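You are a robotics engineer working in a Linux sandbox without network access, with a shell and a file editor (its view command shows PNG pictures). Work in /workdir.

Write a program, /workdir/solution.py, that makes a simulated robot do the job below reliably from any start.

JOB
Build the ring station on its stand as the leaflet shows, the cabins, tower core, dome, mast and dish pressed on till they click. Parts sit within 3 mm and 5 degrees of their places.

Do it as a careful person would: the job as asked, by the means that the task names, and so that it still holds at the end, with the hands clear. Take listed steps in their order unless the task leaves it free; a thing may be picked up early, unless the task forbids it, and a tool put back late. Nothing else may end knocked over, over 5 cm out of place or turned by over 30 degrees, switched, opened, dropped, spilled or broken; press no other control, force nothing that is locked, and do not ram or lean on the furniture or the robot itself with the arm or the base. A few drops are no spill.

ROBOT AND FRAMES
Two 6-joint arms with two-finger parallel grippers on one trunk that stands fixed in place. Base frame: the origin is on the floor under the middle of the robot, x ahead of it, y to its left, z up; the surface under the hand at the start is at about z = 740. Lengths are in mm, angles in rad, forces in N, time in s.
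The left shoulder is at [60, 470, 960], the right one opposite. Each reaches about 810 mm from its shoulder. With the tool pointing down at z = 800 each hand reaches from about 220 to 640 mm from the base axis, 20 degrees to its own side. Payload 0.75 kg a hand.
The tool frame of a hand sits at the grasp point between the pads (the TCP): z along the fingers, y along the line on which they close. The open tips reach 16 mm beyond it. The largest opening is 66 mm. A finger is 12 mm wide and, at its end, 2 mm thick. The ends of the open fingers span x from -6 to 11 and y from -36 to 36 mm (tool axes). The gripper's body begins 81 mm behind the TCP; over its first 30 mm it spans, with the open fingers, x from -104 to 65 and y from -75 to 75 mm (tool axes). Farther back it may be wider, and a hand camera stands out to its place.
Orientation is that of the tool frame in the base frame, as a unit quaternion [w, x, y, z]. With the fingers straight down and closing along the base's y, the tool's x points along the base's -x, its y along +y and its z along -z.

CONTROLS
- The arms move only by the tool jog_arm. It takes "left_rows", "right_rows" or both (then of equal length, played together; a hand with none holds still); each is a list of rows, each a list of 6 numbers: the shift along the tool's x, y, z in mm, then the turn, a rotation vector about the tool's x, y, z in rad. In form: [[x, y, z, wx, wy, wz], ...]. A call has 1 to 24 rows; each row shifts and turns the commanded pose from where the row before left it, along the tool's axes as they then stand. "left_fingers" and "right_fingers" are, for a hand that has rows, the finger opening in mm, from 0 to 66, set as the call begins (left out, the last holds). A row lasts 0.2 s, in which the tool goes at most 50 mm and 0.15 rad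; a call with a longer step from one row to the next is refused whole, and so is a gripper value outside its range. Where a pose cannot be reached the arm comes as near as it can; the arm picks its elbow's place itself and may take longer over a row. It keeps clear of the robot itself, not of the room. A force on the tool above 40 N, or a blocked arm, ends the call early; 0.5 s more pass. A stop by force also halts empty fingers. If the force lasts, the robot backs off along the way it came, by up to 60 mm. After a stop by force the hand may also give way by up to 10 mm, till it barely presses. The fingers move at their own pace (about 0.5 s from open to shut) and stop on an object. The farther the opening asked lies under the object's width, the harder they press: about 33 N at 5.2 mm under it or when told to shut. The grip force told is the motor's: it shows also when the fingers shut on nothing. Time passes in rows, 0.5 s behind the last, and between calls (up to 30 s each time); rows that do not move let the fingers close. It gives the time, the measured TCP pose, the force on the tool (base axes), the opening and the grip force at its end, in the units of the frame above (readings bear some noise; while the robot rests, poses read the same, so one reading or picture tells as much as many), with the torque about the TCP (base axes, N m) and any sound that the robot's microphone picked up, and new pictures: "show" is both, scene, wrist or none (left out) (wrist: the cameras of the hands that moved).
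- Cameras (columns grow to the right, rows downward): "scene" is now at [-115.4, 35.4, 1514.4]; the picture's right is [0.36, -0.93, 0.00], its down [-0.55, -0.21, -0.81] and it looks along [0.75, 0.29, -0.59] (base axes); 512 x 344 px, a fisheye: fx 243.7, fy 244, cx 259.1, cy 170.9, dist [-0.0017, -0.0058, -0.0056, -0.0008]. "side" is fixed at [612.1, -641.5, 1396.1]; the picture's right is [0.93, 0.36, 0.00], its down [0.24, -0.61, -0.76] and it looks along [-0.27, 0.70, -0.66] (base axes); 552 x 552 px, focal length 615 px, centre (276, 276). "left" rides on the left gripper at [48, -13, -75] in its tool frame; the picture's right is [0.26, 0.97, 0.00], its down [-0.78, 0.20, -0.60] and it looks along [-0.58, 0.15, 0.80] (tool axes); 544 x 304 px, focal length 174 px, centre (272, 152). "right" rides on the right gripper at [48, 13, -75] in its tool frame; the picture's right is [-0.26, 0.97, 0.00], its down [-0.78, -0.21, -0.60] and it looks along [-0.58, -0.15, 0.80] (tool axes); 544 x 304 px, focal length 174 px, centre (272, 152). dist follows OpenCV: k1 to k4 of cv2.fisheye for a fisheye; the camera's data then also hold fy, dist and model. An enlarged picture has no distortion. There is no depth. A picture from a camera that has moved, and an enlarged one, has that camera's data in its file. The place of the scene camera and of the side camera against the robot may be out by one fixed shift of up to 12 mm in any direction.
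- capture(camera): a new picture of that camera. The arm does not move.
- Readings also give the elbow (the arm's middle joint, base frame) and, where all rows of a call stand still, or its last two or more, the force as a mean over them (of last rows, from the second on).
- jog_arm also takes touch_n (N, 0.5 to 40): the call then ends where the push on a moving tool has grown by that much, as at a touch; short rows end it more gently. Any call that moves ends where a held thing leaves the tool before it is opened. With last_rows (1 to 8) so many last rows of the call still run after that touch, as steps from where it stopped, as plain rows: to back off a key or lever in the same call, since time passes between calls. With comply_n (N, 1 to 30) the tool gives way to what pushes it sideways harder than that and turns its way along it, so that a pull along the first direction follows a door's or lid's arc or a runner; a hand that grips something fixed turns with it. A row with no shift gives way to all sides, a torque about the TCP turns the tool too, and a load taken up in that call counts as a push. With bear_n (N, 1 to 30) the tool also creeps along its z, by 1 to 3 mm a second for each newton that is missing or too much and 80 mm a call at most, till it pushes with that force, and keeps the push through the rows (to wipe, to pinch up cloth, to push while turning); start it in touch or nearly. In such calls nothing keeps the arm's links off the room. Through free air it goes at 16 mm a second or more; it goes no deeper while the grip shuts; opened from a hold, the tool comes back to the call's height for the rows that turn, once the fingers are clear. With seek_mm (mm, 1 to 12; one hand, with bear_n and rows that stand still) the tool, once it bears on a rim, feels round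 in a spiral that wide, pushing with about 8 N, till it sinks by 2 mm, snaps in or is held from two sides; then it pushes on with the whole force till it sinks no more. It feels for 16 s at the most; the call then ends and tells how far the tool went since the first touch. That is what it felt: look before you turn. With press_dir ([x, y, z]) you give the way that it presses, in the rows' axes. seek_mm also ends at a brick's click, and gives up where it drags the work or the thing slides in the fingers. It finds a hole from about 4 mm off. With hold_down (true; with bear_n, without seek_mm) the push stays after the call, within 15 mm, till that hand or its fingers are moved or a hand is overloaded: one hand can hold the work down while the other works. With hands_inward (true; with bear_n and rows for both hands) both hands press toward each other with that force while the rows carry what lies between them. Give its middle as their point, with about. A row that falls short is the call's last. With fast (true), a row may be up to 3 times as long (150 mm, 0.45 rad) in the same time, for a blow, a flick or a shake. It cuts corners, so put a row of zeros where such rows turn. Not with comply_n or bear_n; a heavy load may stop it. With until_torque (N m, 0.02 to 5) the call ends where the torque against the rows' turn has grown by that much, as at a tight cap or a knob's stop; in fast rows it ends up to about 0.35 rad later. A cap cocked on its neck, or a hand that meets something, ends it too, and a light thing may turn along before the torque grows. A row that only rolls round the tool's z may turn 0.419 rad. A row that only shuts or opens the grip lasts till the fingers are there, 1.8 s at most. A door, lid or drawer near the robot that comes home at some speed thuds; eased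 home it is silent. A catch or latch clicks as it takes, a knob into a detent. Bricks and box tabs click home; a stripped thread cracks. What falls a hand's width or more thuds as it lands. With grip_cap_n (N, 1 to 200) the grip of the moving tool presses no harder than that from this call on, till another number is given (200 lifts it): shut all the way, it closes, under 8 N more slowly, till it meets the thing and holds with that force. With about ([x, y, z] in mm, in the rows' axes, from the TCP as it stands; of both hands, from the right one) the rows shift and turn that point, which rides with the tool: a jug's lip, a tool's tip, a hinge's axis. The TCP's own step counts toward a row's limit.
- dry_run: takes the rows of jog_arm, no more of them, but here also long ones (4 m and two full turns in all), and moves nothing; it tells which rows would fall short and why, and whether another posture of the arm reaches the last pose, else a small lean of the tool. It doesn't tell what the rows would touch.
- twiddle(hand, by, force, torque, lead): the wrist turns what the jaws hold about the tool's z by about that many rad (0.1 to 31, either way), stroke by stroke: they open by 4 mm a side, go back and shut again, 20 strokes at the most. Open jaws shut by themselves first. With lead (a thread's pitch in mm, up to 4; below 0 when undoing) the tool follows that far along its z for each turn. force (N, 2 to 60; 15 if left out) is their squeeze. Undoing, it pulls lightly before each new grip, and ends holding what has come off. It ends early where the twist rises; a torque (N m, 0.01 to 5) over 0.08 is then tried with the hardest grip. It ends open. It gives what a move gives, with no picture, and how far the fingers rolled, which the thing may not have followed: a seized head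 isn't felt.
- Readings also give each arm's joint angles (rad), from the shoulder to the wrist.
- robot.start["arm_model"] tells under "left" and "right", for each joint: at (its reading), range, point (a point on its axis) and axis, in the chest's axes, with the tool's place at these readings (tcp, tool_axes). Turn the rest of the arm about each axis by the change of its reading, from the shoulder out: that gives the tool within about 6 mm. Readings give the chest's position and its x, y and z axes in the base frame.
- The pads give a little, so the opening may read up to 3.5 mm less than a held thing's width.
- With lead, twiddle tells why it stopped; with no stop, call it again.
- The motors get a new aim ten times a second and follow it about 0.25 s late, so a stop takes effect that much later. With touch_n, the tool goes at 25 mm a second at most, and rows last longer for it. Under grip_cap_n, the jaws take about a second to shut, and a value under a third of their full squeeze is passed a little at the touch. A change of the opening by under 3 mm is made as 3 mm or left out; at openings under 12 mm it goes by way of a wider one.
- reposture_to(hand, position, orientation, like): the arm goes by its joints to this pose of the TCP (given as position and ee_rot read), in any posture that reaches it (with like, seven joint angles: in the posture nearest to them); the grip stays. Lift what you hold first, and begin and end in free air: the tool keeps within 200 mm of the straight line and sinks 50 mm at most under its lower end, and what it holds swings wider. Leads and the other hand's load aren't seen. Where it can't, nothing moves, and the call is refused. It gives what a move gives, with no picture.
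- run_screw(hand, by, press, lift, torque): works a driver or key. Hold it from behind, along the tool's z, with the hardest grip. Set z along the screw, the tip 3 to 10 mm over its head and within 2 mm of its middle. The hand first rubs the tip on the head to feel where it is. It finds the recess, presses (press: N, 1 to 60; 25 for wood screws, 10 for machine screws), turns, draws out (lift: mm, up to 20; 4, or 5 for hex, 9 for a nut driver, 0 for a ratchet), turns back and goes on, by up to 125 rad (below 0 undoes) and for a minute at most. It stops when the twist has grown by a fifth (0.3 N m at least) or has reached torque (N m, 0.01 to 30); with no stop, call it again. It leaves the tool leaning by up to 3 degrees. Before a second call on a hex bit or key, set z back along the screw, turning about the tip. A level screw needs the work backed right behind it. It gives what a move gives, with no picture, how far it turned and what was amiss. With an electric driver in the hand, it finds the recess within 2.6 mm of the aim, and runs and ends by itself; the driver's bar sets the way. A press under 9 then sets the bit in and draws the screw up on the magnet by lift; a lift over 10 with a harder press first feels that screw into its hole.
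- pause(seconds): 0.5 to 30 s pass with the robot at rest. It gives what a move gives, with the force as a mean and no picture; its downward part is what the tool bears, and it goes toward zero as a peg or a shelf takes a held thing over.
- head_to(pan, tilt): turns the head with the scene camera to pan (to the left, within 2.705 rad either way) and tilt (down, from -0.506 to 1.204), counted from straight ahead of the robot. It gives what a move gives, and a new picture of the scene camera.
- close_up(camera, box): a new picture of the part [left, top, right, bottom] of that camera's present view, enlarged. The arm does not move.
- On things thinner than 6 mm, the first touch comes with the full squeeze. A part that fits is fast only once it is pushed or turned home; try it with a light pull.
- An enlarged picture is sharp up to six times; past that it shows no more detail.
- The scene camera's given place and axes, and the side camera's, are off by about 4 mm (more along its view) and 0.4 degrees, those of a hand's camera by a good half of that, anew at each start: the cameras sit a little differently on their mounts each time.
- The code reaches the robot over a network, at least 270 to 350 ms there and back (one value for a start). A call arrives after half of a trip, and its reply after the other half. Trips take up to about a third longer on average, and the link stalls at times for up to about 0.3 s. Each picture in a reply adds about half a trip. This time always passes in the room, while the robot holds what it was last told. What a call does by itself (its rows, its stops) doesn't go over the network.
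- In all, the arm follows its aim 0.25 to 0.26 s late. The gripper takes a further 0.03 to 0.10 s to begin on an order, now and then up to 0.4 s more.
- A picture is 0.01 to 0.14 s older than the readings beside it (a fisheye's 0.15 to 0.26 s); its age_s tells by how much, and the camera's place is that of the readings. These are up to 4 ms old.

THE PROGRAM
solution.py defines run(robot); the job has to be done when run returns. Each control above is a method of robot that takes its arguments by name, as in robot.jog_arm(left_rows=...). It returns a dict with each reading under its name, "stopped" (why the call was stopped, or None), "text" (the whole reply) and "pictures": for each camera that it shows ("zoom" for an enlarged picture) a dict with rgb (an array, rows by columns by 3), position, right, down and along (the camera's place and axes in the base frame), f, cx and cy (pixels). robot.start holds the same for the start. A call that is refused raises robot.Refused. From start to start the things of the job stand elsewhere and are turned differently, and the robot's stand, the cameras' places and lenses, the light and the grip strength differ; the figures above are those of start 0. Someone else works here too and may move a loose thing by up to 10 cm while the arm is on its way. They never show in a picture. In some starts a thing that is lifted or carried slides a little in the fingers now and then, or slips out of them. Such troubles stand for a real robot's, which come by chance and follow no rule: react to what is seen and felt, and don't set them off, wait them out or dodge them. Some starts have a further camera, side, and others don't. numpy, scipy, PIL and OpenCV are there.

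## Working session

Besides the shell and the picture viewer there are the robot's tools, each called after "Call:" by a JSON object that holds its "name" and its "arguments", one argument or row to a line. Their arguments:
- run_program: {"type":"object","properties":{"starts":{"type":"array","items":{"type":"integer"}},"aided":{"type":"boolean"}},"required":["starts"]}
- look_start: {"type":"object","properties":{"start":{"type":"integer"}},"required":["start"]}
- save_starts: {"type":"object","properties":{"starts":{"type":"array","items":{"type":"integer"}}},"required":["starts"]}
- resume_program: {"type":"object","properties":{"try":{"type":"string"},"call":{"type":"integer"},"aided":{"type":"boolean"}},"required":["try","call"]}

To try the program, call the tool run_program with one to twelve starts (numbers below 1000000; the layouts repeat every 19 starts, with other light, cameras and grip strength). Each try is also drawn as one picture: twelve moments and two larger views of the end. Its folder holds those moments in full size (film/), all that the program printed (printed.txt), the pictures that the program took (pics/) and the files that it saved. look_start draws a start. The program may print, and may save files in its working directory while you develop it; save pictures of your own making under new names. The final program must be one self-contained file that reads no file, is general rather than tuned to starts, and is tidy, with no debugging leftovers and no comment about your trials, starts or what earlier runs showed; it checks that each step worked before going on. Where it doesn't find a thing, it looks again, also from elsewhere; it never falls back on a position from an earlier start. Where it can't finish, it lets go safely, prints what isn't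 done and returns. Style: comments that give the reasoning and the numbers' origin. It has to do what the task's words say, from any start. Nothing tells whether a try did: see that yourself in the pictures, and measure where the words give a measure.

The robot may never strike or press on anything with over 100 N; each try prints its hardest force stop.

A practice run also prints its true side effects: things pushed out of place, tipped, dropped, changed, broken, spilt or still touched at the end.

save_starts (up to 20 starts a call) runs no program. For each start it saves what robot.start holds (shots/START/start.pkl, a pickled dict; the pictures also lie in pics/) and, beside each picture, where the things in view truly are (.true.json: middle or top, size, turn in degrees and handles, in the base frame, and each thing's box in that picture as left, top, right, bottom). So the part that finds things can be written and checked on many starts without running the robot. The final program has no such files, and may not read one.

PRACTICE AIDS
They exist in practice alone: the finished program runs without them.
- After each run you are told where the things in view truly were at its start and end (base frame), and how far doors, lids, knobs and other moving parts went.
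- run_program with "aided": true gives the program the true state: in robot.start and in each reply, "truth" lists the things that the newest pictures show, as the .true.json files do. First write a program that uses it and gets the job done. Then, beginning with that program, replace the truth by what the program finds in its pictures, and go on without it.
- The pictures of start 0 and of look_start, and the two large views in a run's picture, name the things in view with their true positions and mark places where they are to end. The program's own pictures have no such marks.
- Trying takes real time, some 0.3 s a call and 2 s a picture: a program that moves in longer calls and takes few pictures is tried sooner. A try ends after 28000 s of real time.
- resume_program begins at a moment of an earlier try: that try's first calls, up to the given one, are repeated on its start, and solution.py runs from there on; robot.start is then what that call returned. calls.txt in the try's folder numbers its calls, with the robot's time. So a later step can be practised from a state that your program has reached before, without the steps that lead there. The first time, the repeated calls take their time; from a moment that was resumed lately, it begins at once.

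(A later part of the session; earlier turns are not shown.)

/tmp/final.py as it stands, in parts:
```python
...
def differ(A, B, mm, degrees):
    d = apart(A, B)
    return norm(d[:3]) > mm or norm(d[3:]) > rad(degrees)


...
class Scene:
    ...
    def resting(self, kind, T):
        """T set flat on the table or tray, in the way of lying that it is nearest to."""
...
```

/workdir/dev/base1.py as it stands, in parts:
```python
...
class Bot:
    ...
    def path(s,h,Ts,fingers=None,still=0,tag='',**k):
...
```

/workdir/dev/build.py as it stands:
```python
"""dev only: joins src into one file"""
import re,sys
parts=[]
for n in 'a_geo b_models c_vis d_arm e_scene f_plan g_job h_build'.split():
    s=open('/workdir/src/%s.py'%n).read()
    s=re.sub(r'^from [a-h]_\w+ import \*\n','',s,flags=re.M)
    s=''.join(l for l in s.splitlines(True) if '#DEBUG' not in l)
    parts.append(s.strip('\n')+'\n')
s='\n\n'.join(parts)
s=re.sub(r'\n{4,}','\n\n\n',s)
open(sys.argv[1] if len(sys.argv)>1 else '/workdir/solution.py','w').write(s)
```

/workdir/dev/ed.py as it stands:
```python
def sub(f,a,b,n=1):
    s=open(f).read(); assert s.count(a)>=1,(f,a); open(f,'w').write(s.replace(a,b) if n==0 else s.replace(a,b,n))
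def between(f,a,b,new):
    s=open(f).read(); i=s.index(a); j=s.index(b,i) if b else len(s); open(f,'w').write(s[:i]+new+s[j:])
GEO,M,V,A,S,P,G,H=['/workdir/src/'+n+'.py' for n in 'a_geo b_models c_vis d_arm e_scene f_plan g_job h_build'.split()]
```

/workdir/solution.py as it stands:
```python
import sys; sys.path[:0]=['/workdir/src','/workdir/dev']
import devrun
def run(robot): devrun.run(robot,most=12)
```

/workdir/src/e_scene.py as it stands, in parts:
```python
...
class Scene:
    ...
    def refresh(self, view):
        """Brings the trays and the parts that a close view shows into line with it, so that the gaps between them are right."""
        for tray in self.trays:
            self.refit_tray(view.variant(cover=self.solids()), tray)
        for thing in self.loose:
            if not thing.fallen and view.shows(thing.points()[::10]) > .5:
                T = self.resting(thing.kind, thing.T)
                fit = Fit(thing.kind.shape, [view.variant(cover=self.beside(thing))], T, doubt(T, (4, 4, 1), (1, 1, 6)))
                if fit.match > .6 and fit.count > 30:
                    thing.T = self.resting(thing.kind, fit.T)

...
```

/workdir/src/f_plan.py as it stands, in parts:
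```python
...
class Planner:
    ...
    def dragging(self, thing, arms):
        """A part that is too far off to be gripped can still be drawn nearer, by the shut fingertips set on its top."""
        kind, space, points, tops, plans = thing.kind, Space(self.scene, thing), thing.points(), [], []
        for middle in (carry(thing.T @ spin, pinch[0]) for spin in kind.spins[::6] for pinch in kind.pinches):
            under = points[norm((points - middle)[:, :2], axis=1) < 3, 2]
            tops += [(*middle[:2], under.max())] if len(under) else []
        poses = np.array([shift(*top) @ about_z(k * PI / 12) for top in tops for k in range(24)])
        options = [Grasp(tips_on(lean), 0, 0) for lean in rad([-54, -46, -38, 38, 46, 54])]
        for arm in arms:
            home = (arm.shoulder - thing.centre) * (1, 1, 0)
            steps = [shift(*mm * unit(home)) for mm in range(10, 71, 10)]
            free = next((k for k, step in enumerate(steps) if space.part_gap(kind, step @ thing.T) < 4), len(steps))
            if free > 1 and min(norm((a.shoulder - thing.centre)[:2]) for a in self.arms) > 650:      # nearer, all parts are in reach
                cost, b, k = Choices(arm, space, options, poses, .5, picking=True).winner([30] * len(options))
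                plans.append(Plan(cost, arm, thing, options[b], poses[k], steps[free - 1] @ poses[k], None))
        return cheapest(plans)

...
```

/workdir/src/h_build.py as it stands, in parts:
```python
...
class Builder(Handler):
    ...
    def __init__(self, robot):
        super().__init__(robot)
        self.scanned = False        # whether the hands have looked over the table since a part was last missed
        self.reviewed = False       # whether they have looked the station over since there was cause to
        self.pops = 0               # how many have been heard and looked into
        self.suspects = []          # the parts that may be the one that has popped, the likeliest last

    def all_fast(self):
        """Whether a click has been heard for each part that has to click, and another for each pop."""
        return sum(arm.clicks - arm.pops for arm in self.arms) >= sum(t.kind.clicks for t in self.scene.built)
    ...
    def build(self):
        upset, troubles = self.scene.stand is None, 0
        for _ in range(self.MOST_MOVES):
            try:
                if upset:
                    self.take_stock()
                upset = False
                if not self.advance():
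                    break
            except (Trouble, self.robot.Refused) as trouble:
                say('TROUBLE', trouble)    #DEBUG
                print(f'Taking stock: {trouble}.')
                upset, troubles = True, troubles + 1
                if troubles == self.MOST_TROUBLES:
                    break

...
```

```bash
cd /workdir; python3 - <<'E'
import sys
sys.path.insert(0,'/workdir/dev')
from ed import *
sub(S,"""                if fit.match > .6 and fit.count > 30:
                    thing.T = self.resting(thing.kind, fit.T)""","""                if fit.match > .6 and fit.count > 30 and not differ(T, fit.T, 16, 25):       # else it has caught other edges
                    thing.T = self.resting(thing.kind, fit.T)""")
sub(H,"""        self.suspects = []          # the parts that may be the one that has popped, the likeliest last
""","""        self.suspects = []          # the parts that may be the one that has popped, the likeliest last
        # A picture that shows nothing of use can make a fit break down, which is one more reason to look again.
        self.setbacks = (Trouble, robot.Refused, ValueError, IndexError, ArithmeticError, cv2.error)
""")
sub(H,"except (Trouble, self.robot.Refused) as trouble:","except self.setbacks as trouble:",0)
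sub(P,"""            if free > 1 and min(norm((a.shoulder - thing.centre)[:2]) for a in self.arms) > 650:      # nearer, all parts are in reach
""","""            # Within 650 mm of a shoulder every part can be gripped.
            if free > 1 and min(norm((a.shoulder - thing.centre)[:2]) for a in self.arms) > 650:
""")
E
python3 -c "import numpy as np; print(np.__version__, np.linalg.LinAlgError.__mro__)"; cat dev/devrun.py; python3 dev/build.py; awk 'length>130' solution.py; cd dev; timeout 250 python3 fake.py 3 2 2>&1 | tail -5
```

```text
2.3.5 (<class 'numpy.linalg.LinAlgError'>, <class 'ValueError'>, <class 'Exception'>, <class 'BaseException'>, <class 'object'>)
"""dev only: runs the Builder with logging, overlays and checkpoints"""
from dv import *
import h_build, g_job, d_arm, traceback, glob, copyreg
from h_build import *
from rec import Rec
class Stop(Exception): pass
Thing.fallen=False
copyreg.pickle(Kind,lambda k:(kind_of,(k.name,)))
def kind_of(n): return KINDS[n]
def run(robot,stop=None,resume=None,hook=None,most=6,drops=None):
    R=Rec(robot);os.makedirs('dbg',exist_ok=True);Builder.MOST_TROUBLES=most
    def truth_note(word):
        tt=R.__dict__.get('last_truth');b=B[0] if B else None
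        if not tt or b is None: return ()
        arm=[x for x in b.arms if x.held]
        if word in('held','lined up','relaxed') and arm: kind=arm[0].held.kind;c=carry(arm[0].tool()@arm[0].held.P,kind.middle)
        elif word=='placed' and b.scene.built: kind=b.scene.built[-1].kind;c=b.scene.built[-1].centre
        else: return ()
        same=[t for t in tt if NAME.get(t['name'])==kind.name];st=[t for t in tt if t['name']=='station stand']
        if not same or not st: return ()
        t=min(same,key=lambda t:norm(t['centre']-c));off=np.r_[st[0]['centre'][:2]-b.scene.stand.T[:2,3],0]
        return ('true',np.round(t['centre']-c-off,1),'t',t['tilt'])
    B=[]
    def say(*a,show=None,keep=None):
        if keep:
            vs,sc,pt=keep;vs=[v.variant() for v in vs];wire(B[0],None)
            for v in vs: v.kept={}
            pickle.dump((vs,sc,pt,R.__dict__.get('last_truth')),open('dbg/%04d_%s.pkl'%(R.n,a[0]),'wb'));wire(B[0],R)
        R.say(*a,*truth_note(a[0]))
        if show:
            v,items=show
            cv2.imwrite('dbg/%04d_%s.jpg'%(R.n,a[0]),draw(v,items,2),[1,80])
            w=v.variant();w.kept={};w.cover=w.cover.astype(np.float32);pickle.dump((w,items),open('dbg/%04d_%s.pkl'%(R.n,a[0]),'wb')) if KEEP else None
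    h_build.say=g_job.say=d_arm.say=say
    def wire(b,r):
        b.robot=b.scene.robot=r
        for a in b.arms: a.robot=r;a.reply={k:v for k,v in a.reply.items() if k!='pictures'}
    def checkpoint(b,name):
        wire(b,None);pickle.dump(b,open('ck%d.pkl'%R.n,'wb'));wire(b,R);R.say('== checkpoint',name,len(b.scene.built),'cpu %.0f'%time.process_time())
        if stop and stop(b,name): raise Stop
    Builder.checkpoint=checkpoint
    if drops:
        # drops: kind -> list of distances from the stand's axis at which the fingers open in mid-carry
        jog0=Arm.jog
        def jog(arm,rows,opening=None):
            todo=arm.held and drops.get(arm.held.kind.name)
            if todo and opening is None:
                T=arm.tool();c=B[0].scene.stand.T[:2,3]
                for k,row in enumerate(rows):
                    T=nudge(T,np.array(row))
                    if norm(T[:2,3]-c)<todo[0] and T[2,3]>790:
                        todo.pop(0);R.say('DROP',arm.held.kind.name,T[:3,3],'r %.0f'%norm(T[:2,3]-c))
                        if k>1: jog0(arm,rows[:k-1])
                        jog0(arm,rows[max(k-1,0):k+1],arm.opening+6);jog0(arm,[[0]*6]*3,0);arm.aim=arm.q
                        drops['last']=arm.held.kind.name
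                        raise Trouble('injected drop')
            jog0(arm,rows,opening)
        Arm.jog=jog
        take0=Builder.take_stock
        def take(b):
            take0(b)
            if drops.get('last'):
                tt=R.r.capture(camera='scene').get('truth',[]);R.n+=1;c=b.scene.stand.T[:3,3]
                R.say('LANDED',[(np.round(t['centre']-c),round(norm((t['centre']-c)[:2])),t['tilt']) for t in tt if NAME.get(t['name'])==drops['last']]);drops['last']=None
        Builder.take_stock=take
    try:
        if resume:
            b=pickle.load(open(resume,'rb'));wire(b,R);R.n=int(resume.split('ck')[-1][:-4])
        else:
            b=Builder(R)
        B.append(b)
        if hook: hook(b,R)
        else: b.build();b.finish();print(b.undone());R.say('undone',b.undone())
    except Stop: pass
    except Exception: R.say(traceback.format_exc());print(traceback.format_exc()[-600:])
    import resource
    R.say('end cpu %.0f mem %.0f'%(time.process_time(),resource.getrusage(0).ru_maxrss/1024))
KEEP=True
Taking stock: something keeps the hand from the segment.
```

Call:
{"name": "run_program", "arguments": {
  "starts": [132,133,134,135,136,137,138,139,140,141,142,143]
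}}

```text
start 132: the program ran to its end; ended at 2285 s after 1301 calls; force stops 0; side effects: none; picture: runs/053_start132/film.png
truly, at the start (base frame, mm): station stand middle [489.0, 4.0, 773.0], turned -91.0 degrees; ring segment middle [600.0, 276.0, 750.0], turned -90.0 degrees; cabin middle [596.0, 162.0, 754.0], turned -90.0 degrees; ring segment middle [540.0, 294.0, 750.0], turned -97.0 degrees; cabin middle [532.0, 162.0, 754.0], turned -90.0 degrees; ring segment middle [484.0, 276.0, 750.0], turned -90.0 degrees; cabin middle [468.0, 162.0, 754.0], turned -90.0 degrees; ring segment middle [426.0, 276.0, 750.0], turned -90.0 degrees; cabin middle [381.0, 148.0, 754.0], turned -164.0 degrees; deck ring middle [490.0, -291.0, 750.0], turned 58.0 degrees; solar panel middle [596.0, -189.0, 785.0], turned -91.0 degrees; solar panel middle [595.0, -279.0, 785.0], turned -91.0 degrees; tower core middle [476.0, -194.0, 759.0], turned -139.0 degrees; dome middle [543.0, -204.0, 756.0], turned -180.0 degrees; mast middle [414.0, -303.0, 751.0], turned -154.0 degrees; radar dish middle [360.0, -248.0, 749.0], turned 32.0 degrees
truly, at the end (base frame, mm): station stand middle [447.0, 32.0, 773.0], turned -94.0 degrees; ring segment middle [494.0, -22.0, 793.0], turned -139.0 degrees; cabin middle [441.0, -47.0, 807.0], turned -93.0 degrees; ring segment middle [501.0, 80.0, 793.0], turned -49.0 degrees; cabin middle [367.0, 38.0, 807.0], turned 176.0 degrees; ring segment middle [399.0, 87.0, 793.0], turned 41.0 degrees; cabin middle [452.0, 112.0, 807.0], turned 86.0 degrees; ring segment middle [392.0, -15.0, 793.0], turned 131.0 degrees; cabin middle [526.0, 27.0, 807.0], turned 177.0 degrees; deck ring middle [447.0,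 32.0, 837.0], turned 7.0 degrees; solar panel middle [594.0, -169.0, 773.0], turned 90.0 degrees; solar panel middle [445.0, -15.0, 827.0], turned -94.0 degrees; tower core middle [447.0, 32.0, 820.0], turned -79.0 degrees; dome middle [447.0, 32.0, 854.0], turned -64.0 degrees; mast middle [447.0, 32.0, 877.0], turned 75.0 degrees; radar dish middle [447.0, 32.0, 900.0], turned 157.0 degrees
Taking stock: the left arm is not calibrated.
Taking stock: the right arm fell short.
Taking stock: the right arm fell short.
Taking stock: the right arm fell short.
Taking stock: the panel meets something above its place.
Taking stock: the panel was not caught.
Taking stock: the panel is not where it was.
Taking stock: the panel is not where it was.
Taking stock: no hand can take the panel.
Taking stock: no hand can take the panel.
Taking stock: no hand can take the panel.
Taking stock: no hand can take the panel.
Taking stock: no hand can take the panel.
Taking stock: no hand can take the panel.
Taking stock: no hand can take the panel.
Taking stock: no hand can take the panel.
Taking stock: no hand can take the panel.
Taking stock: no hand can take the panel.
Taking stock: no hand can take the panel.
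Taking stock: no hand can take the panel.
Taking stock: no hand can take the panel.
Taking stock: no hand can take the panel.
Taking stock: no hand can take the panel.
Taking stock: no hand can take the panel.
Taking stock: no hand can take the panel.
Taking stock: the panel is not where it was.
Taking stock: no hand can take the panel.
Taking stock: no hand can take the panel.
Taking stock: no hand can take the panel.
Taking stock: no hand can take the panel.
Not done: 2 panel not fitted

start 133: the program ran to its end; ended at 1218 s after 782 calls; force stops 0; side effects: none; picture: runs/053_start133/film.png
truly, at the start (base frame, mm): station stand middle [431.0, -8.0, 773.0], turned 87.0 degrees; ring segment middle [625.0, 283.0, 745.0], turned 60.0 degrees; cabin middle [546.0, 162.0, 754.0], turned -90.0 degrees; ring segment middle [492.0, 276.0, 750.0], turned -90.0 degrees; cabin middle [482.0, 162.0, 754.0], turned -90.0 degrees; ring segment middle [434.0, 276.0, 750.0], turned -90.0 degrees; cabin middle [418.0, 162.0, 754.0], turned -90.0 degrees; ring segment middle [376.0, 276.0, 750.0], turned -90.0 degrees; cabin middle [354.0, 162.0, 754.0], turned -90.0 degrees; deck ring middle [474.0, -258.0, 750.0], turned -21.0 degrees; solar panel middle [537.0, -187.0, 785.0], turned -88.0 degrees; solar panel middle [540.0, -277.0, 785.0], turned -88.0 degrees; tower core middle [487.0, -167.0, 759.0], turned -118.0 degrees; dome middle [402.0, -197.0, 756.0], turned 81.0 degrees; mast middle [417.0, -249.0, 751.0], turned -97.0 degrees; radar dish middle [344.0, -210.0, 754.0], turned -17.0 degrees
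truly, at the end (base frame, mm): station stand middle [431.0, -7.0, 773.0], turned 87.0 degrees; ring segment middle [480.0, -61.0, 793.0], turned -138.0 degrees; cabin middle [511.0, -11.0, 807.0], turned 177.0 degrees; ring segment middle [382.0, 46.0, 793.0], turned 42.0 degrees; cabin middle [435.0, 73.0, 807.0], turned 87.0 degrees; ring segment middle [484.0, 41.0, 793.0], turned -48.0 degrees; cabin middle [351.0, -4.0, 807.0], turned -3.0 degrees; ring segment middle [378.0, -56.0, 793.0], turned 132.0 degrees; cabin middle [427.0, -87.0, 807.0], turned -93.0 degrees; deck ring middle [431.0, -7.0, 837.0], turned -174.0 degrees; solar panel middle [434.0, 41.0, 827.0], turned -92.0 degrees; solar panel middle [430.0, -55.0, 827.0], turned 87.0 degrees; tower core middle [431.0, -7.0, 820.0], turned -48.0 degrees; dome middle [431.0, -7.0, 854.0], turned -62.0 degrees; mast middle [431.0, -7.0, 877.0], turned -92.0 degrees; radar dish middle [431.0, -7.0, 900.0], turned -155.0 degrees
The station is built.

start 134: the program ran to its end; ended at 1326 s after 835 calls; force stops 0; side effects: none; picture: runs/053_start134/film.png
truly, at the start (base frame, mm): station stand middle [433.0, -14.0, 773.0], turned -100.0 degrees; ring segment middle [622.0, 231.0, 745.0], turned -81.0 degrees; cabin middle [535.0, 174.0, 754.0], turned -87.0 degrees; ring segment middle [477.0, 285.0, 750.0], turned -87.0 degrees; cabin middle [470.0, 184.0, 754.0], turned 172.0 degrees; ring segment middle [419.0, 283.0, 750.0], turned -87.0 degrees; cabin middle [407.0, 168.0, 754.0], turned -87.0 degrees; ring segment middle [331.0, 290.0, 750.0], turned 54.0 degrees; cabin middle [343.0, 165.0, 754.0], turned -87.0 degrees; deck ring middle [478.0, -290.0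, 750.0], turned 88.0 degrees; solar panel middle [546.0, -195.0, 785.0], turned -90.0 degrees; solar panel middle [546.0, -285.0, 785.0], turned -90.0 degrees; tower core middle [378.0, -162.0, 759.0], turned -106.0 degrees; dome middle [417.0, -217.0, 756.0], turned 64.0 degrees; mast middle [354.0, -180.0, 751.0], turned 171.0 degrees; radar dish middle [340.0, -316.0, 754.0], turned -173.0 degrees
truly, at the end (base frame, mm): station stand middle [433.0, -13.0, 773.0], turned -101.0 degrees; ring segment middle [492.0, 27.0, 793.0], turned -56.0 degrees; cabin middle [418.0, -92.0, 807.0], turned -101.0 degrees; ring segment middle [392.0, 46.0, 793.0], turned 34.0 degrees; cabin middle [354.0, 2.0, 807.0], turned -11.0 degrees; ring segment middle [373.0, -54.0, 793.0], turned 124.0 degrees; cabin middle [447.0, 65.0, 807.0], turned 79.0 degrees; ring segment middle [473.0, -73.0, 793.0], turned -146.0 degrees; cabin middle [511.0, -28.0, 807.0], turned -11.0 degrees; deck ring middle [433.0, -13.0, 837.0], turned -63.0 degrees; solar panel middle [443.0, 34.0, 827.0], turned -101.0 degrees; solar panel middle [424.0, -60.0, 827.0], turned 79.0 degrees; tower core middle [433.0, -13.0, 820.0], turned -83.0 degrees; dome middle [433.0, -13.0, 854.0], turned -52.0 degrees; mast middle [433.0, -13.0, 877.0], turned 5.0 degrees; radar dish middle [433.0, -13.0, 900.0], turned 11.0 degrees
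Taking stock: stopped in row 12 (left hand): the held thing left the tool; the commanded pose is now the measured one.
Taking stock: the segment slipped out.
The station is built.

start 135: the program ran to its end; ended at 1407 s after 876 calls; force stops 0; side effects: none; picture: runs/053_start135/film.png
truly, at the start (base frame, mm): station stand middle [506.0, -56.0, 773.0], turned -89.0 degrees; ring segment middle [665.0, 270.0, 745.0], turned 109.0 degrees; cabin middle [588.0, 127.0, 754.0], turned -90.0 degrees; ring segment middle [534.0, 241.0, 750.0], turned -90.0 degrees; cabin middle [524.0, 127.0, 754.0], turned -90.0 degrees; ring segment middle [476.0, 241.0, 750.0], turned -90.0 degrees; cabin middle [458.0, 144.0, 754.0], turned 95.0 degrees; ring segment middle [418.0, 240.0, 750.0], turned -90.0 degrees; cabin middle [383.0, 129.0, 754.0], turned -10.0 degrees; deck ring middle [515.0, -299.0, 750.0], turned 138.0 degrees; solar panel middle [596.0, -239.0, 785.0], turned -93.0 degrees; solar panel middle [591.0, -329.0, 785.0], turned -93.0 degrees; tower core middle [501.0, -207.0, 759.0], turned -123.0 degrees; dome middle [431.0, -216.0, 756.0], turned -93.0 degrees; mast middle [449.0, -329.0, 751.0], turned -76.0 degrees; radar dish middle [393.0, -337.0, 754.0], turned -8.0 degrees
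truly, at the end (base frame, mm): station stand middle [505.0, -56.0, 773.0], turned -90.0 degrees; ring segment middle [556.0, -107.0, 793.0], turned -135.0 degrees; cabin middle [506.0, 24.0, 807.0], turned -90.0 degrees; ring segment middle [557.0, -5.0, 793.0], turned -45.0 degrees; cabin middle [585.0, -56.0, 807.0], turned 180.0 degrees; ring segment middle [455.0, -5.0, 793.0], turned 45.0 degrees; cabin middle [505.0, -136.0, 807.0], turned 89.0 degrees; ring segment middle [454.0, -107.0, 793.0], turned 135.0 degrees; cabin middle [425.0, -56.0, 807.0], turned 180.0 degrees; deck ring middle [505.0, -56.0, 837.0], turned -44.0 degrees; solar panel middle [507.0, -8.0, 827.0], turned -90.0 degrees; solar panel middle [505.0, -104.0, 827.0], turned -90.0 degrees; tower core middle [505.0, -56.0, 820.0], turned 175.0 degrees; dome middle [505.0, -56.0, 854.0], turned 47.0 degrees; mast middle [505.0, -56.0, 877.0], turned -92.0 degrees; radar dish middle [505.0, -56.0, 900.0], turned -129.0 degrees
The station is built.

start 136: the program ran to its end; ended at 1338 s after 866 calls; force stops 0; side effects: none; picture: runs/053_start136/film.png
truly, at the start (base frame, mm): station stand middle [368.0, -15.0, 773.0], turned 78.0 degrees; ring segment middle [578.0, 302.0, 745.0], turned -76.0 degrees; cabin middle [496.0, 162.0, 754.0], turned -90.0 degrees; ring segment middle [464.0, 290.0, 750.0], turned -72.0 degrees; cabin middle [432.0, 162.0, 754.0], turned -90.0 degrees; ring segment middle [384.0, 276.0, 750.0], turned -90.0 degrees; cabin middle [368.0, 162.0, 754.0], turned -90.0 degrees; ring segment middle [307.0, 314.0, 750.0], turned 49.0 degrees; cabin middle [304.0, 162.0, 754.0], turned -90.0 degrees; deck ring middle [421.0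, -273.0, 750.0], turned -73.0 degrees; solar panel middle [491.0, -205.0, 785.0], turned -87.0 degrees; solar panel middle [496.0, -295.0, 785.0], turned -87.0 degrees; tower core middle [383.0, -185.0, 759.0], turned 61.0 degrees; dome middle [300.0, -340.0, 756.0], turned -66.0 degrees; mast middle [418.0, -217.0, 751.0], turned -139.0 degrees; radar dish middle [355.0, -272.0, 754.0], turned -73.0 degrees
truly, at the end (base frame, mm): station stand middle [368.0, -15.0, 773.0], turned 78.0 degrees; ring segment middle [429.0, 24.0, 793.0], turned -57.0 degrees; cabin middle [385.0, 63.0, 807.0], turned -102.0 degrees; ring segment middle [407.0, -76.0, 793.0], turned -147.0 degrees; cabin middle [351.0, -93.0, 807.0], turned -102.0 degrees; ring segment middle [307.0, -54.0, 793.0], turned 123.0 degrees; cabin middle [446.0, -32.0, 807.0], turned -12.0 degrees; ring segment middle [329.0, 45.0, 793.0], turned 33.0 degrees; cabin middle [290.0, 2.0, 807.0], turned -12.0 degrees; deck ring middle [367.0, -15.0, 837.0], turned -69.0 degrees; solar panel middle [356.0, -62.0, 827.0], turned -102.0 degrees; solar panel middle [378.0, 32.0, 827.0], turned -102.0 degrees; tower core middle [368.0, -15.0, 820.0], turned -96.0 degrees; dome middle [368.0, -15.0, 854.0], turned 158.0 degrees; mast middle [368.0, -15.0, 877.0], turned -71.0 degrees; radar dish middle [368.0, -15.0, 900.0], turned 177.0 degrees
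Taking stock: the mast was not caught.
The station is built.

start 137: the program ran to its end; ended at 1335 s after 821 calls; force stops 0; side effects: none; picture: runs/053_start137/film.png
truly, at the start (base frame, mm): station stand middle [402.0, -166.0, 773.0], turned 171.0 degrees; ring segment middle [590.0, 152.0, 745.0], turned -79.0 degrees; cabin middle [484.0, 9.0, 754.0], turned -92.0 degrees; ring segment middle [434.0, 125.0, 750.0], turned -92.0 degrees; cabin middle [420.0, 11.0, 754.0], turned -92.0 degrees; ring segment middle [376.0, 127.0, 750.0], turned -92.0 degrees; cabin middle [349.0, 32.0, 754.0], turned -47.0 degrees; ring segment middle [302.0, 142.0, 750.0], turned 102.0 degrees; cabin middle [292.0, 15.0, 754.0], turned -92.0 degrees; deck ring middle [412.0, -433.0, 750.0], turned -90.0 degrees; solar panel middle [487.0, -347.0, 785.0], turned -90.0 degrees; solar panel middle [486.0, -437.0, 785.0], turned -90.0 degrees; tower core middle [444.0, -365.0, 759.0], turned -23.0 degrees; dome middle [356.0, -338.0, 756.0], turned 3.0 degrees; mast middle [360.0, -378.0, 751.0], turned 152.0 degrees; radar dish middle [312.0, -479.0, 754.0], turned 80.0 degrees
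truly, at the end (base frame, mm): station stand middle [402.0, -166.0, 773.0], turned 170.0 degrees; ring segment middle [360.0, -107.0, 793.0], turned 35.0 degrees; cabin middle [323.0, -153.0, 807.0], turned 171.0 degrees; ring segment middle [444.0, -225.0, 793.0], turned -145.0 degrees; cabin middle [389.0, -245.0, 807.0], turned 80.0 degrees; ring segment middle [461.0, -124.0, 793.0], turned -54.0 degrees; cabin middle [415.0, -87.0, 807.0], turned 80.0 degrees; ring segment middle [343.0, -208.0, 793.0], turned 125.0 degrees; cabin middle [481.0, -179.0, 807.0], turned 170.0 degrees; deck ring middle [402.0, -166.0, 837.0], turned -59.0 degrees; solar panel middle [449.0, -175.0, 827.0], turned -10.0 degrees; solar panel middle [355.0, -158.0, 827.0], turned -10.0 degrees; tower core middle [402.0, -166.0, 820.0], turned 122.0 degrees; dome middle [402.0, -166.0, 854.0], turned 68.0 degrees; mast middle [402.0, -166.0, 877.0], turned -56.0 degrees; radar dish middle [402.0, -166.0, 900.0], turned -35.0 degrees
Taking stock: the segment has moved.
The station is built.

start 138: the program ran to its end; ended at 1455 s after 922 calls; force stops 0; side effects: none; picture: runs/053_start138/film.png
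truly, at the start (base frame, mm): station stand middle [526.0, -150.0, 773.0], turned 89.0 degrees; ring segment middle [662.0, 128.0, 745.0], turned 22.0 degrees; cabin middle [530.0, 35.0, 754.0], turned -6.0 degrees; ring segment middle [492.0, 126.0, 750.0], turned -90.0 degrees; cabin middle [482.0, 12.0, 754.0], turned -90.0 degrees; ring segment middle [434.0, 126.0, 750.0], turned -90.0 degrees; cabin middle [421.0, -6.0, 754.0], turned -78.0 degrees; ring segment middle [376.0, 126.0, 750.0], turned -90.0 degrees; cabin middle [326.0, 15.0, 754.0], turned 175.0 degrees; deck ring middle [448.0, -418.0, 750.0], turned -137.0 degrees; solar panel middle [543.0, -354.0, 785.0], turned -90.0 degrees; solar panel middle [543.0, -444.0, 785.0], turned -90.0 degrees; tower core middle [506.0, -330.0, 759.0], turned -30.0 degrees; dome middle [401.0, -338.0, 756.0], turned -17.0 degrees; mast middle [319.0, -287.0, 746.0], turned 96.0 degrees; radar dish middle [345.0, -477.0, 754.0], turned -149.0 degrees
truly, at the end (base frame, mm): station stand middle [526.0, -149.0, 773.0], turned 88.0 degrees; ring segment middle [578.0, -100.0, 793.0], turned -47.0 degrees; cabin middle [606.0, -152.0, 807.0], turned -2.0 degrees; ring segment middle [476.0, -97.0, 793.0], turned 43.0 degrees; cabin middle [528.0, -70.0, 807.0], turned -91.0 degrees; ring segment middle [575.0, -202.0, 793.0], turned -137.0 degrees; cabin middle [446.0, -147.0, 807.0], turned 178.0 degrees; ring segment middle [473.0, -199.0, 793.0], turned 133.0 degrees; cabin middle [524.0, -229.0, 807.0], turned -92.0 degrees; deck ring middle [526.0, -149.0, 837.0], turned 110.0 degrees; solar panel middle [528.0, -101.0, 827.0], turned -91.0 degrees; solar panel middle [525.0, -197.0, 827.0], turned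 88.0 degrees; tower core middle [526.0, -149.0, 820.0], turned -76.0 degrees; dome middle [526.0, -149.0, 854.0], turned -122.0 degrees; mast middle [526.0, -149.0, 877.0], turned 101.0 degrees; radar dish middle [526.0, -149.0, 900.0], turned 39.0 degrees
Taking stock: something keeps the hand from the segment.
The station is built.

start 139: the program ran to its end; ended at 1389 s after 862 calls; force stops 0; side effects: none; picture: runs/053_start139/film.png
truly, at the start (base frame, mm): station stand middle [420.0, -66.0, 773.0], turned -179.0 degrees; ring segment middle [550.0, 226.0, 750.0], turned -90.0 degrees; cabin middle [546.0, 112.0, 754.0], turned -90.0 degrees; ring segment middle [492.0, 226.0, 750.0], turned -90.0 degrees; cabin middle [475.0, 96.0, 754.0], turned 79.0 degrees; ring segment middle [434.0, 226.0, 750.0], turned -90.0 degrees; cabin middle [418.0, 112.0, 754.0], turned -90.0 degrees; ring segment middle [376.0, 226.0, 750.0], turned -90.0 degrees; cabin middle [354.0, 112.0, 754.0], turned -90.0 degrees; deck ring middle [472.0, -332.0, 750.0], turned -90.0 degrees; solar panel middle [546.0, -245.0, 785.0], turned -90.0 degrees; solar panel middle [546.0, -335.0, 785.0], turned -90.0 degrees; tower core middle [481.0, -210.0, 759.0], turned -18.0 degrees; dome middle [400.0, -248.0, 756.0], turned -9.0 degrees; mast middle [564.0, -173.0, 746.0], turned 88.0 degrees; radar dish middle [347.0, -326.0, 754.0], turned 91.0 degrees
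truly, at the end (base frame, mm): station stand middle [420.0, -65.0, 773.0], turned -179.0 degrees; ring segment middle [470.0, -13.0, 793.0], turned -44.0 degrees; cabin middle [500.0, -64.0, 807.0], turned -179.0 degrees; ring segment middle [368.0, -15.0, 793.0], turned 46.0 degrees; cabin middle [422.0, -145.0, 807.0], turned -89.0 degrees; ring segment middle [370.0, -117.0, 793.0], turned 136.0 degrees; cabin middle [419.0, 15.0, 807.0], turned 91.0 degrees; ring segment middle [472.0, -115.0, 793.0], turned -134.0 degrees; cabin middle [340.0, -67.0, 807.0], turned 1.0 degrees; deck ring middle [420.0, -65.0, 837.0], turned -162.0 degrees; solar panel middle [372.0, -66.0, 827.0], turned -179.0 degrees; solar panel middle [468.0, -65.0, 827.0], turned 1.0 degrees; tower core middle [420.0, -65.0, 820.0], turned -60.0 degrees; dome middle [420.0, -65.0, 854.0], turned -63.0 degrees; mast middle [420.0, -65.0, 877.0], turned 135.0 degrees; radar dish middle [420.0, -65.0, 900.0], turned 8.0 degrees
The station is built.

start 140: the program ran to its end; ended at 1517 s after 944 calls; force stops 0; side effects: none; picture: runs/053_start140/film.png
truly, at the start (base frame, mm): station stand middle [497.0, -64.0, 773.0], turned 172.0 degrees; ring segment middle [714.0, 265.0, 745.0], turned 50.0 degrees; cabin middle [596.0, 112.0, 754.0], turned -90.0 degrees; ring segment middle [581.0, 256.0, 750.0], turned 21.0 degrees; cabin middle [505.0, 92.0, 754.0], turned -93.0 degrees; ring segment middle [484.0, 226.0, 750.0], turned -90.0 degrees; cabin middle [556.0, 175.0, 754.0], turned -131.0 degrees; ring segment middle [426.0, 226.0, 750.0], turned -90.0 degrees; cabin middle [404.0, 112.0, 754.0], turned -90.0 degrees; deck ring middle [541.0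, -303.0, 750.0], turned -73.0 degrees; solar panel middle [596.0, -245.0, 785.0], turned -90.0 degrees; solar panel middle [596.0, -335.0, 785.0], turned -90.0 degrees; tower core middle [548.0, -232.0, 760.0], turned 22.0 degrees; dome middle [435.0, -210.0, 756.0], turned 72.0 degrees; mast middle [620.0, -182.0, 751.0], turned 130.0 degrees; radar dish middle [360.0, -266.0, 749.0], turned -156.0 degrees
truly, at the end (base frame, mm): station stand middle [497.0, -63.0, 773.0], turned 173.0 degrees; ring segment middle [541.0, -120.0, 793.0], turned -142.0 degrees; cabin middle [418.0, -53.0, 807.0], turned 173.0 degrees; ring segment middle [554.0, -19.0, 793.0], turned -52.0 degrees; cabin middle [507.0, 16.0, 807.0], turned -98.0 degrees; ring segment middle [453.0, -6.0, 793.0], turned 38.0 degrees; cabin middle [576.0, -73.0, 807.0], turned -7.0 degrees; ring segment middle [440.0, -108.0, 793.0], turned 128.0 degrees; cabin middle [487.0, -143.0, 807.0], turned 83.0 degrees; deck ring middle [497.0, -63.0, 837.0], turned -52.0 degrees; solar panel middle [545.0, -69.0, 827.0], turned -8.0 degrees; solar panel middle [450.0, -56.0, 827.0], turned 173.0 degrees; tower core middle [497.0, -63.0, 820.0], turned 169.0 degrees; dome middle [497.0, -63.0, 854.0], turned -126.0 degrees; mast middle [497.0, -63.0, 877.0], turned 111.0 degrees; radar dish middle [497.0, -63.0, 900.0], turned -46.0 degrees
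Taking stock: no hand can take the mast.
The station is built.

start 141: the program ran to its end; ended at 1298 s after 856 calls; force stops 0; side effects: none; picture: runs/053_start141/film.png
truly, at the start (base frame, mm): station stand middle [398.0, -57.0, 773.0], turned -97.0 degrees; ring segment middle [610.0, 261.0, 745.0], turned -104.0 degrees; cabin middle [496.0, 112.0, 754.0], turned -90.0 degrees; ring segment middle [442.0, 226.0, 750.0], turned -90.0 degrees; cabin middle [432.0, 112.0, 754.0], turned -90.0 degrees; ring segment middle [384.0, 226.0, 750.0], turned -90.0 degrees; cabin middle [368.0, 112.0, 754.0], turned -90.0 degrees; ring segment middle [326.0, 226.0, 750.0], turned -90.0 degrees; cabin middle [277.0, 136.0, 754.0], turned 11.0 degrees; deck ring middle [413.0, -337.0, 750.0], turned -88.0 degrees; solar panel middle [483.0, -247.0, 785.0], turned -88.0 degrees; solar panel middle [487.0, -337.0, 785.0], turned -88.0 degrees; tower core middle [371.0, -245.0, 759.0], turned 15.0 degrees; dome middle [356.0, -303.0, 756.0], turned -90.0 degrees; mast middle [307.0, -376.0, 751.0], turned -134.0 degrees; radar dish middle [441.0, -258.0, 754.0], turned -27.0 degrees
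truly, at the end (base frame, mm): station stand middle [397.0, -56.0, 773.0], turned -97.0 degrees; ring segment middle [441.0, -114.0, 793.0], turned -142.0 degrees; cabin middle [318.0, -46.0, 807.0], turned 172.0 degrees; ring segment middle [353.0, 1.0, 793.0], turned 38.0 degrees; cabin middle [387.0, -136.0, 807.0], turned 83.0 degrees; ring segment middle [454.0, -12.0, 793.0], turned -52.0 degrees; cabin middle [408.0, 23.0, 807.0], turned 83.0 degrees; ring segment middle [340.0, -101.0, 793.0], turned 128.0 degrees; cabin middle [477.0, -67.0, 807.0], turned -7.0 degrees; deck ring middle [397.0, -56.0, 837.0], turned 126.0 degrees; solar panel middle [403.0, -9.0, 827.0], turned -97.0 degrees; solar panel middle [392.0, -104.0, 827.0], turned 83.0 degrees; tower core middle [397.0, -56.0, 820.0], turned -63.0 degrees; dome middle [397.0, -56.0, 854.0], turned -18.0 degrees; mast middle [397.0, -56.0, 877.0], turned 111.0 degrees; radar dish middle [397.0, -56.0, 900.0], turned 159.0 degrees
Taking stock: the segment has moved.
The station is built.

start 142: the program ran to its end; ended at 1347 s after 846 calls; force stops 0; side effects: none; picture: runs/053_start142/film.png
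truly, at the start (base frame, mm): station stand middle [423.0, -66.0, 773.0], turned -10.0 degrees; ring segment middle [634.0, 172.0, 745.0], turned 103.0 degrees; cabin middle [489.0, 126.0, 754.0], turned -91.0 degrees; ring segment middle [437.0, 241.0, 750.0], turned -91.0 degrees; cabin middle [425.0, 127.0, 754.0], turned -91.0 degrees; ring segment middle [379.0, 242.0, 750.0], turned -91.0 degrees; cabin middle [361.0, 128.0, 754.0], turned -91.0 degrees; ring segment middle [357.0, 347.0, 745.0], turned 169.0 degrees; cabin middle [276.0, 198.0, 754.0], turned -165.0 degrees; deck ring middle [433.0, -330.0, 750.0], turned -116.0 degrees; solar panel middle [496.0, -245.0, 785.0], turned -90.0 degrees; solar panel middle [496.0, -335.0, 785.0], turned -90.0 degrees; tower core middle [450.0, -236.0, 759.0], turned 157.0 degrees; dome middle [371.0, -224.0, 756.0], turned 138.0 degrees; mast middle [316.0, -221.0, 751.0], turned -13.0 degrees; radar dish middle [308.0, -344.0, 754.0], turned 180.0 degrees
truly, at the end (base frame, mm): station stand middle [424.0, -66.0, 773.0], turned -10.0 degrees; ring segment middle [365.0, -108.0, 793.0], turned 126.0 degrees; cabin middle [410.0, -145.0, 807.0], turned 80.0 degrees; ring segment middle [382.0, -7.0, 793.0], turned 35.0 degrees; cabin middle [437.0, 13.0, 807.0], turned 81.0 degrees; ring segment middle [482.0, -24.0, 793.0], turned -55.0 degrees; cabin middle [345.0, -53.0, 807.0], turned -9.0 degrees; ring segment middle [466.0, -125.0, 793.0], turned -144.0 degrees; cabin middle [502.0, -79.0, 807.0], turned 170.0 degrees; deck ring middle [424.0, -66.0, 837.0], turned 171.0 degrees; solar panel middle [376.0, -58.0, 827.0], turned 170.0 degrees; solar panel middle [471.0, -74.0, 827.0], turned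 -10.0 degrees; tower core middle [424.0, -66.0, 820.0], turned -68.0 degrees; dome middle [424.0, -66.0, 854.0], turned -124.0 degrees; mast middle [424.0, -66.0, 877.0], turned -42.0 degrees; radar dish middle [424.0, -66.0, 900.0], turned 112.0 degrees
The station is built.

start 143: the program ran to its end; ended at 1339 s after 851 calls; force stops 0; side effects: none; picture: runs/053_start143/film.png
truly, at the start (base frame, mm): station stand middle [517.0, -56.0, 773.0], turned -168.0 degrees; ring segment middle [550.0, 226.0, 750.0], turned -90.0 degrees; cabin middle [546.0, 112.0, 754.0], turned -90.0 degrees; ring segment middle [492.0, 226.0, 750.0], turned -90.0 degrees; cabin middle [482.0, 112.0, 754.0], turned -90.0 degrees; ring segment middle [434.0, 226.0, 750.0], turned -90.0 degrees; cabin middle [418.0, 112.0, 754.0], turned -90.0 degrees; ring segment middle [376.0, 226.0, 750.0], turned -90.0 degrees; cabin middle [357.0, 134.0, 754.0], turned 33.0 degrees; deck ring middle [420.0, -327.0, 750.0], turned -10.0 degrees; solar panel middle [538.0, -262.0, 785.0], turned -92.0 degrees; solar panel middle [535.0, -352.0, 785.0], turned -92.0 degrees; tower core middle [355.0, -273.0, 759.0], turned 91.0 degrees; dome middle [343.0, -222.0, 756.0], turned 95.0 degrees; mast middle [422.0, -228.0, 751.0], turned -3.0 degrees; radar dish middle [341.0, -375.0, 754.0], turned 156.0 degrees
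truly, at the end (base frame, mm): station stand middle [517.0, -56.0, 773.0], turned -168.0 degrees; ring segment middle [556.0, 5.0, 793.0], turned -33.0 degrees; cabin middle [595.0, -39.0, 807.0], turned 12.0 degrees; ring segment middle [577.0, -95.0, 793.0], turned -123.0 degrees; cabin middle [500.0, 22.0, 807.0], turned -78.0 degrees; ring segment middle [456.0, -17.0, 793.0], turned 57.0 degrees; cabin middle [534.0, -134.0, 807.0], turned -78.0 degrees; ring segment middle [478.0, -117.0, 793.0], turned 147.0 degrees; cabin middle [439.0, -73.0, 807.0], turned -168.0 degrees; deck ring middle [516.0, -56.0, 837.0], turned -77.0 degrees; solar panel middle [563.0, -45.0, 827.0], turned -168.0 degrees; solar panel middle [470.0, -66.0, 827.0], turned 12.0 degrees; tower core middle [517.0, -56.0, 820.0], turned -90.0 degrees; dome middle [517.0, -56.0, 854.0], turned -131.0 degrees; mast middle [517.0, -56.0, 877.0], turned -94.0 degrees; radar dish middle [517.0, -56.0, 900.0], turned 52.0 degrees
The station is built.
```

```bash
cd /workdir; cp solution.py dev/final_v2.py; ls runs/053_start132 | head; ls runs/053_start132/pics | wc -l; head -5 runs/053_start132/calls.txt | cut -c1-250; grep -n -i "heard\|stopped" runs/053_start132/calls.txt | cut -c1-200 | head -30
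```

```text
calls.txt
film
film.png
pics
printed.txt
solution.py
832
1 3.9 s jog_arm
2 5.0 s reposture_to
3 8.7 s jog_arm
4 9.8 s reposture_to
5 11.4 s head_to
```

View /workdir/runs/053_start132/film.png

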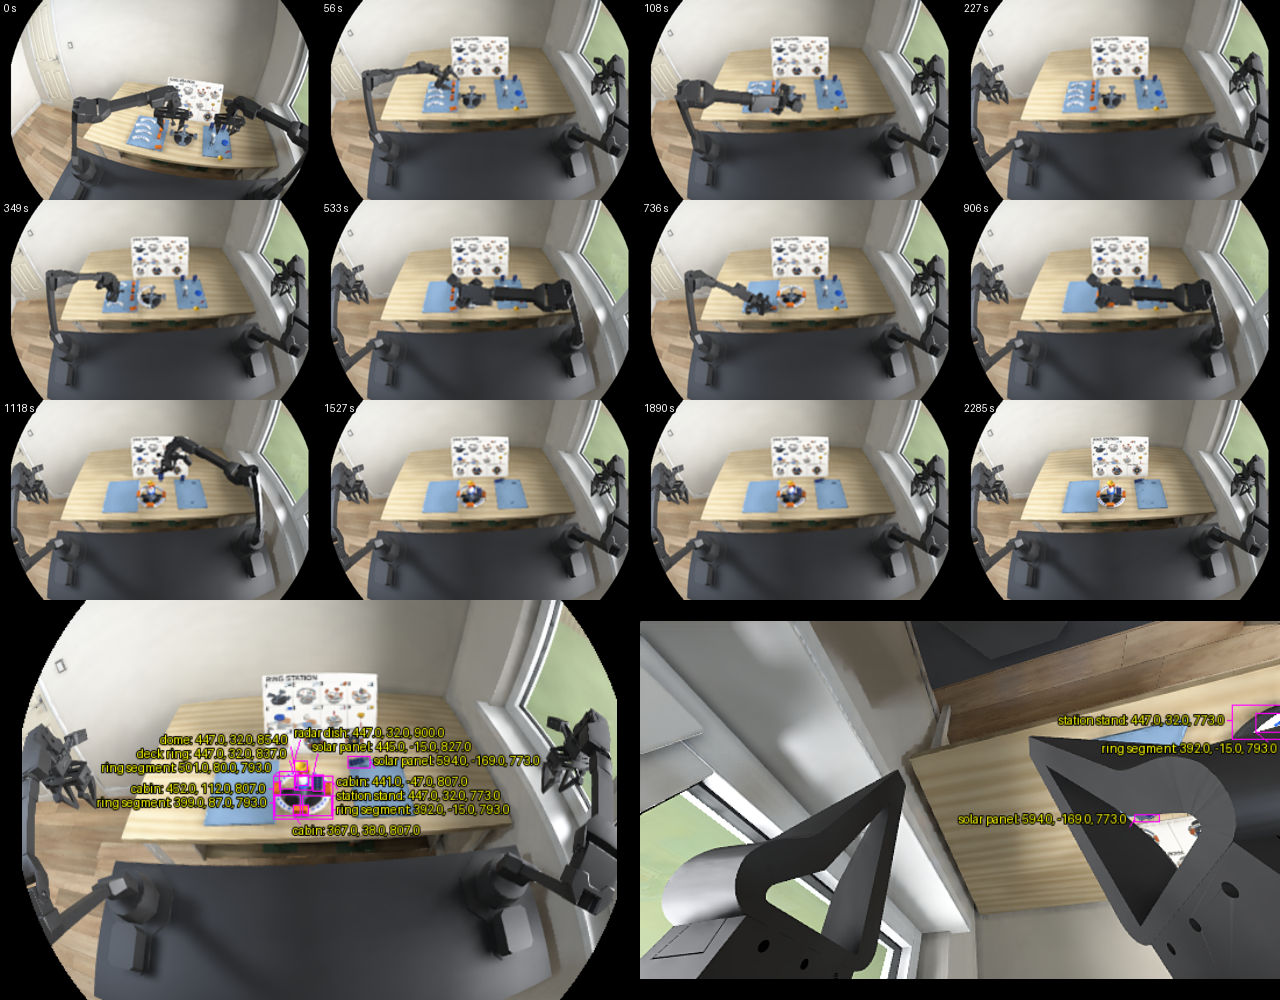

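```bash
cd /workdir; cat > solution.py <<'E'
import sys; sys.path[:0]=['/workdir/src','/workdir/dev']
import devrun
def run(robot): devrun.run(robot,most=11)
E
cp solution.py dev/stub.py; awk '{print $1,$2,$4}' runs/053_start132/calls.txt | sed -n '760,900p' | tr '\n' ';' | cut -c1-3000
```

```text
760 1173.1 close_up;761 1175.4 jog_arm;762 1176.5 reposture_to;763 1177.5 reposture_to;764 1178.6 reposture_to;765 1180.1 jog_arm;766 1183.2 jog_arm;767 1183.5 close_up;768 1187.1 jog_arm;769 1188.1 reposture_to;770 1188.5 close_up;771 1191.0 jog_arm;772 1192.0 reposture_to;773 1193.1 reposture_to;774 1194.2 reposture_to;775 1195.3 reposture_to;776 1196.3 reposture_to;777 1197.4 reposture_to;778 1198.8 jog_arm;779 1201.3 jog_arm;780 1212.2 jog_arm;781 1213.9 jog_arm;782 1215.0 reposture_to;783 1219.6 jog_arm;784 1220.7 reposture_to;785 1221.1 close_up;786 1221.7 close_up;787 1225.0 jog_arm;788 1226.0 reposture_to;789 1226.4 close_up;790 1227.8 reposture_to;791 1228.8 reposture_to;792 1230.9 jog_arm;793 1232.0 reposture_to;794 1233.0 reposture_to;795 1234.1 reposture_to;796 1235.5 jog_arm;797 1238.6 jog_arm;798 1239.0 close_up;799 1239.6 close_up;800 1244.3 jog_arm;801 1245.4 reposture_to;802 1245.7 close_up;803 1246.3 close_up;804 1247.8 jog_arm;805 1250.9 jog_arm;806 1252.0 reposture_to;807 1254.5 jog_arm;808 1258.2 jog_arm;809 1259.2 reposture_to;810 1259.6 close_up;811 1263.2 jog_arm;812 1264.3 reposture_to;813 1264.6 close_up;814 1266.2 jog_arm;815 1267.3 reposture_to;816 1267.6 close_up;817 1268.2 close_up;818 1269.9 jog_arm;819 1273.2 jog_arm;820 1274.3 reposture_to;821 1276.6 jog_arm;822 1280.3 jog_arm;823 1281.4 reposture_to;824 1281.7 close_up;825 1285.3 jog_arm;826 1286.3 reposture_to;827 1286.7 close_up;828 1288.3 jog_arm;829 1289.3 reposture_to;830 1289.7 close_up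;831 1290.3 close_up;832 1292.1 jog_arm;833 1295.4 jog_arm;834 1296.5 reposture_to;835 1298.7 jog_arm;836 1302.4 jog_arm;837 1303.5 reposture_to;838 1303.8 close_up;839 1307.4 jog_arm;840 1308.4 reposture_to;841 1308.8 close_up;842 1310.3 jog_arm;843 1311.5 reposture_to;844 1311.8 close_up;845 1312.5 close_up;846 1314.1 jog_arm;847 1317.4 jog_arm;848 1318.5 reposture_to;849 1319.6 reposture_to;850 1320.6 reposture_to;851 1321.7 reposture_to;852 1324.0 jog_arm;853 1328.1 jog_arm;854 1329.2 reposture_to;855 1329.5 close_up;856 1337.7 jog_arm;857 1338.7 reposture_to;858 1339.1 close_up;859 1340.8 jog_arm;860 1341.8 reposture_to;861 1343.0 reposture_to;862 1344.0 reposture_to;863 1345.1 reposture_to;864 1346.2 reposture_to;865 1347.3 reposture_to;866 1349.1 jog_arm;867 1351.6 jog_arm;868 1356.9 jog_arm;869 1358.0 reposture_to;870 1362.3 jog_arm;871 1363.3 reposture_to;872 1363.7 close_up;873 1368.1 jog_arm;874 1369.1 reposture_to;875 1373.9 jog_arm;876 1374.9 reposture_to;877 1375.3 close_up;878 1387.2 jog_arm;879 1388.5 jog_arm;880 1389.5 reposture_to;881 1389.8 close_up;882 1390.5 close_up;883 1393.7 jog_arm;884 1394.8 reposture_to;885 1395.1 close_up;886 1397.4 jog_arm;887 1398.5 reposture_to;888 1399.5 reposture_to;889 1400.6 reposture_to;890 1402.0 jog_arm;891 1403.5 jog_arm;892 1405.9 jog_arm;893 1407.0 reposture_to;894 1409.5 jog_arm;895 1414.2 jog_arm;896 1415.2 reposture_to;897 1415.6 close_up;898 1416.1 close_up;899 1416.6 close_up;900 1417.1 close_up;
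```

Call:
{"name": "run_program", "arguments": {
  "starts": [132]
}}

```text
start 132: the program ran to its end; ended at 5956 s after 3507 calls; force stops 0; side effects: none; picture: runs/054_start132/film.png
truly, at the start (base frame, mm): station stand middle [489.0, 4.0, 773.0], turned -91.0 degrees; ring segment middle [600.0, 276.0, 750.0], turned -90.0 degrees; cabin middle [596.0, 162.0, 754.0], turned -90.0 degrees; ring segment middle [540.0, 294.0, 750.0], turned -97.0 degrees; cabin middle [532.0, 162.0, 754.0], turned -90.0 degrees; ring segment middle [484.0, 276.0, 750.0], turned -90.0 degrees; cabin middle [468.0, 162.0, 754.0], turned -90.0 degrees; ring segment middle [426.0, 276.0, 750.0], turned -90.0 degrees; cabin middle [381.0, 148.0, 754.0], turned -164.0 degrees; deck ring middle [490.0, -291.0, 750.0], turned 58.0 degrees; solar panel middle [596.0, -189.0, 785.0], turned -91.0 degrees; solar panel middle [595.0, -279.0, 785.0], turned -91.0 degrees; tower core middle [476.0, -194.0, 759.0], turned -139.0 degrees; dome middle [543.0, -204.0, 756.0], turned -180.0 degrees; mast middle [414.0, -303.0, 751.0], turned -154.0 degrees; radar dish middle [360.0, -248.0, 749.0], turned 32.0 degrees
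truly, at the end (base frame, mm): station stand middle [566.0, 35.0, 773.0], turned -87.0 degrees; ring segment middle [619.0, -13.0, 793.0], turned -132.0 degrees; cabin middle [418.0, -39.0, 749.0], turned -60.0 degrees; ring segment middle [512.0, 84.0, 793.0], turned 48.0 degrees; cabin middle [562.0, 115.0, 807.0], turned -88.0 degrees; ring segment middle [517.0, -18.0, 793.0], turned 138.0 degrees; cabin middle [570.0, -45.0, 807.0], turned 93.0 degrees; ring segment middle [614.0, 89.0, 793.0], turned -42.0 degrees; cabin middle [486.0, 31.0, 807.0], turned 3.0 degrees; deck ring middle [490.0, -291.0, 750.0], turned 58.0 degrees; solar panel middle [596.0, -189.0, 785.0], turned -91.0 degrees; solar panel middle [595.0, -279.0, 785.0], turned -91.0 degrees; tower core middle [476.0, -194.0, 759.0], turned -139.0 degrees; dome middle [543.0, -204.0, 756.0], turned -180.0 degrees; mast middle [414.0, -303.0, 751.0], turned -154.0 degrees; radar dish middle [360.0, -248.0, 749.0], turned 32.0 degrees
Taking stock: the right arm is not calibrated.
['1 cabin not fitted', '1 core not fitted', '1 deck not fitted', '1 dome not fitted', '1 mast not fitted', '1 dish not fitted', '2 panel not fitted']
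```

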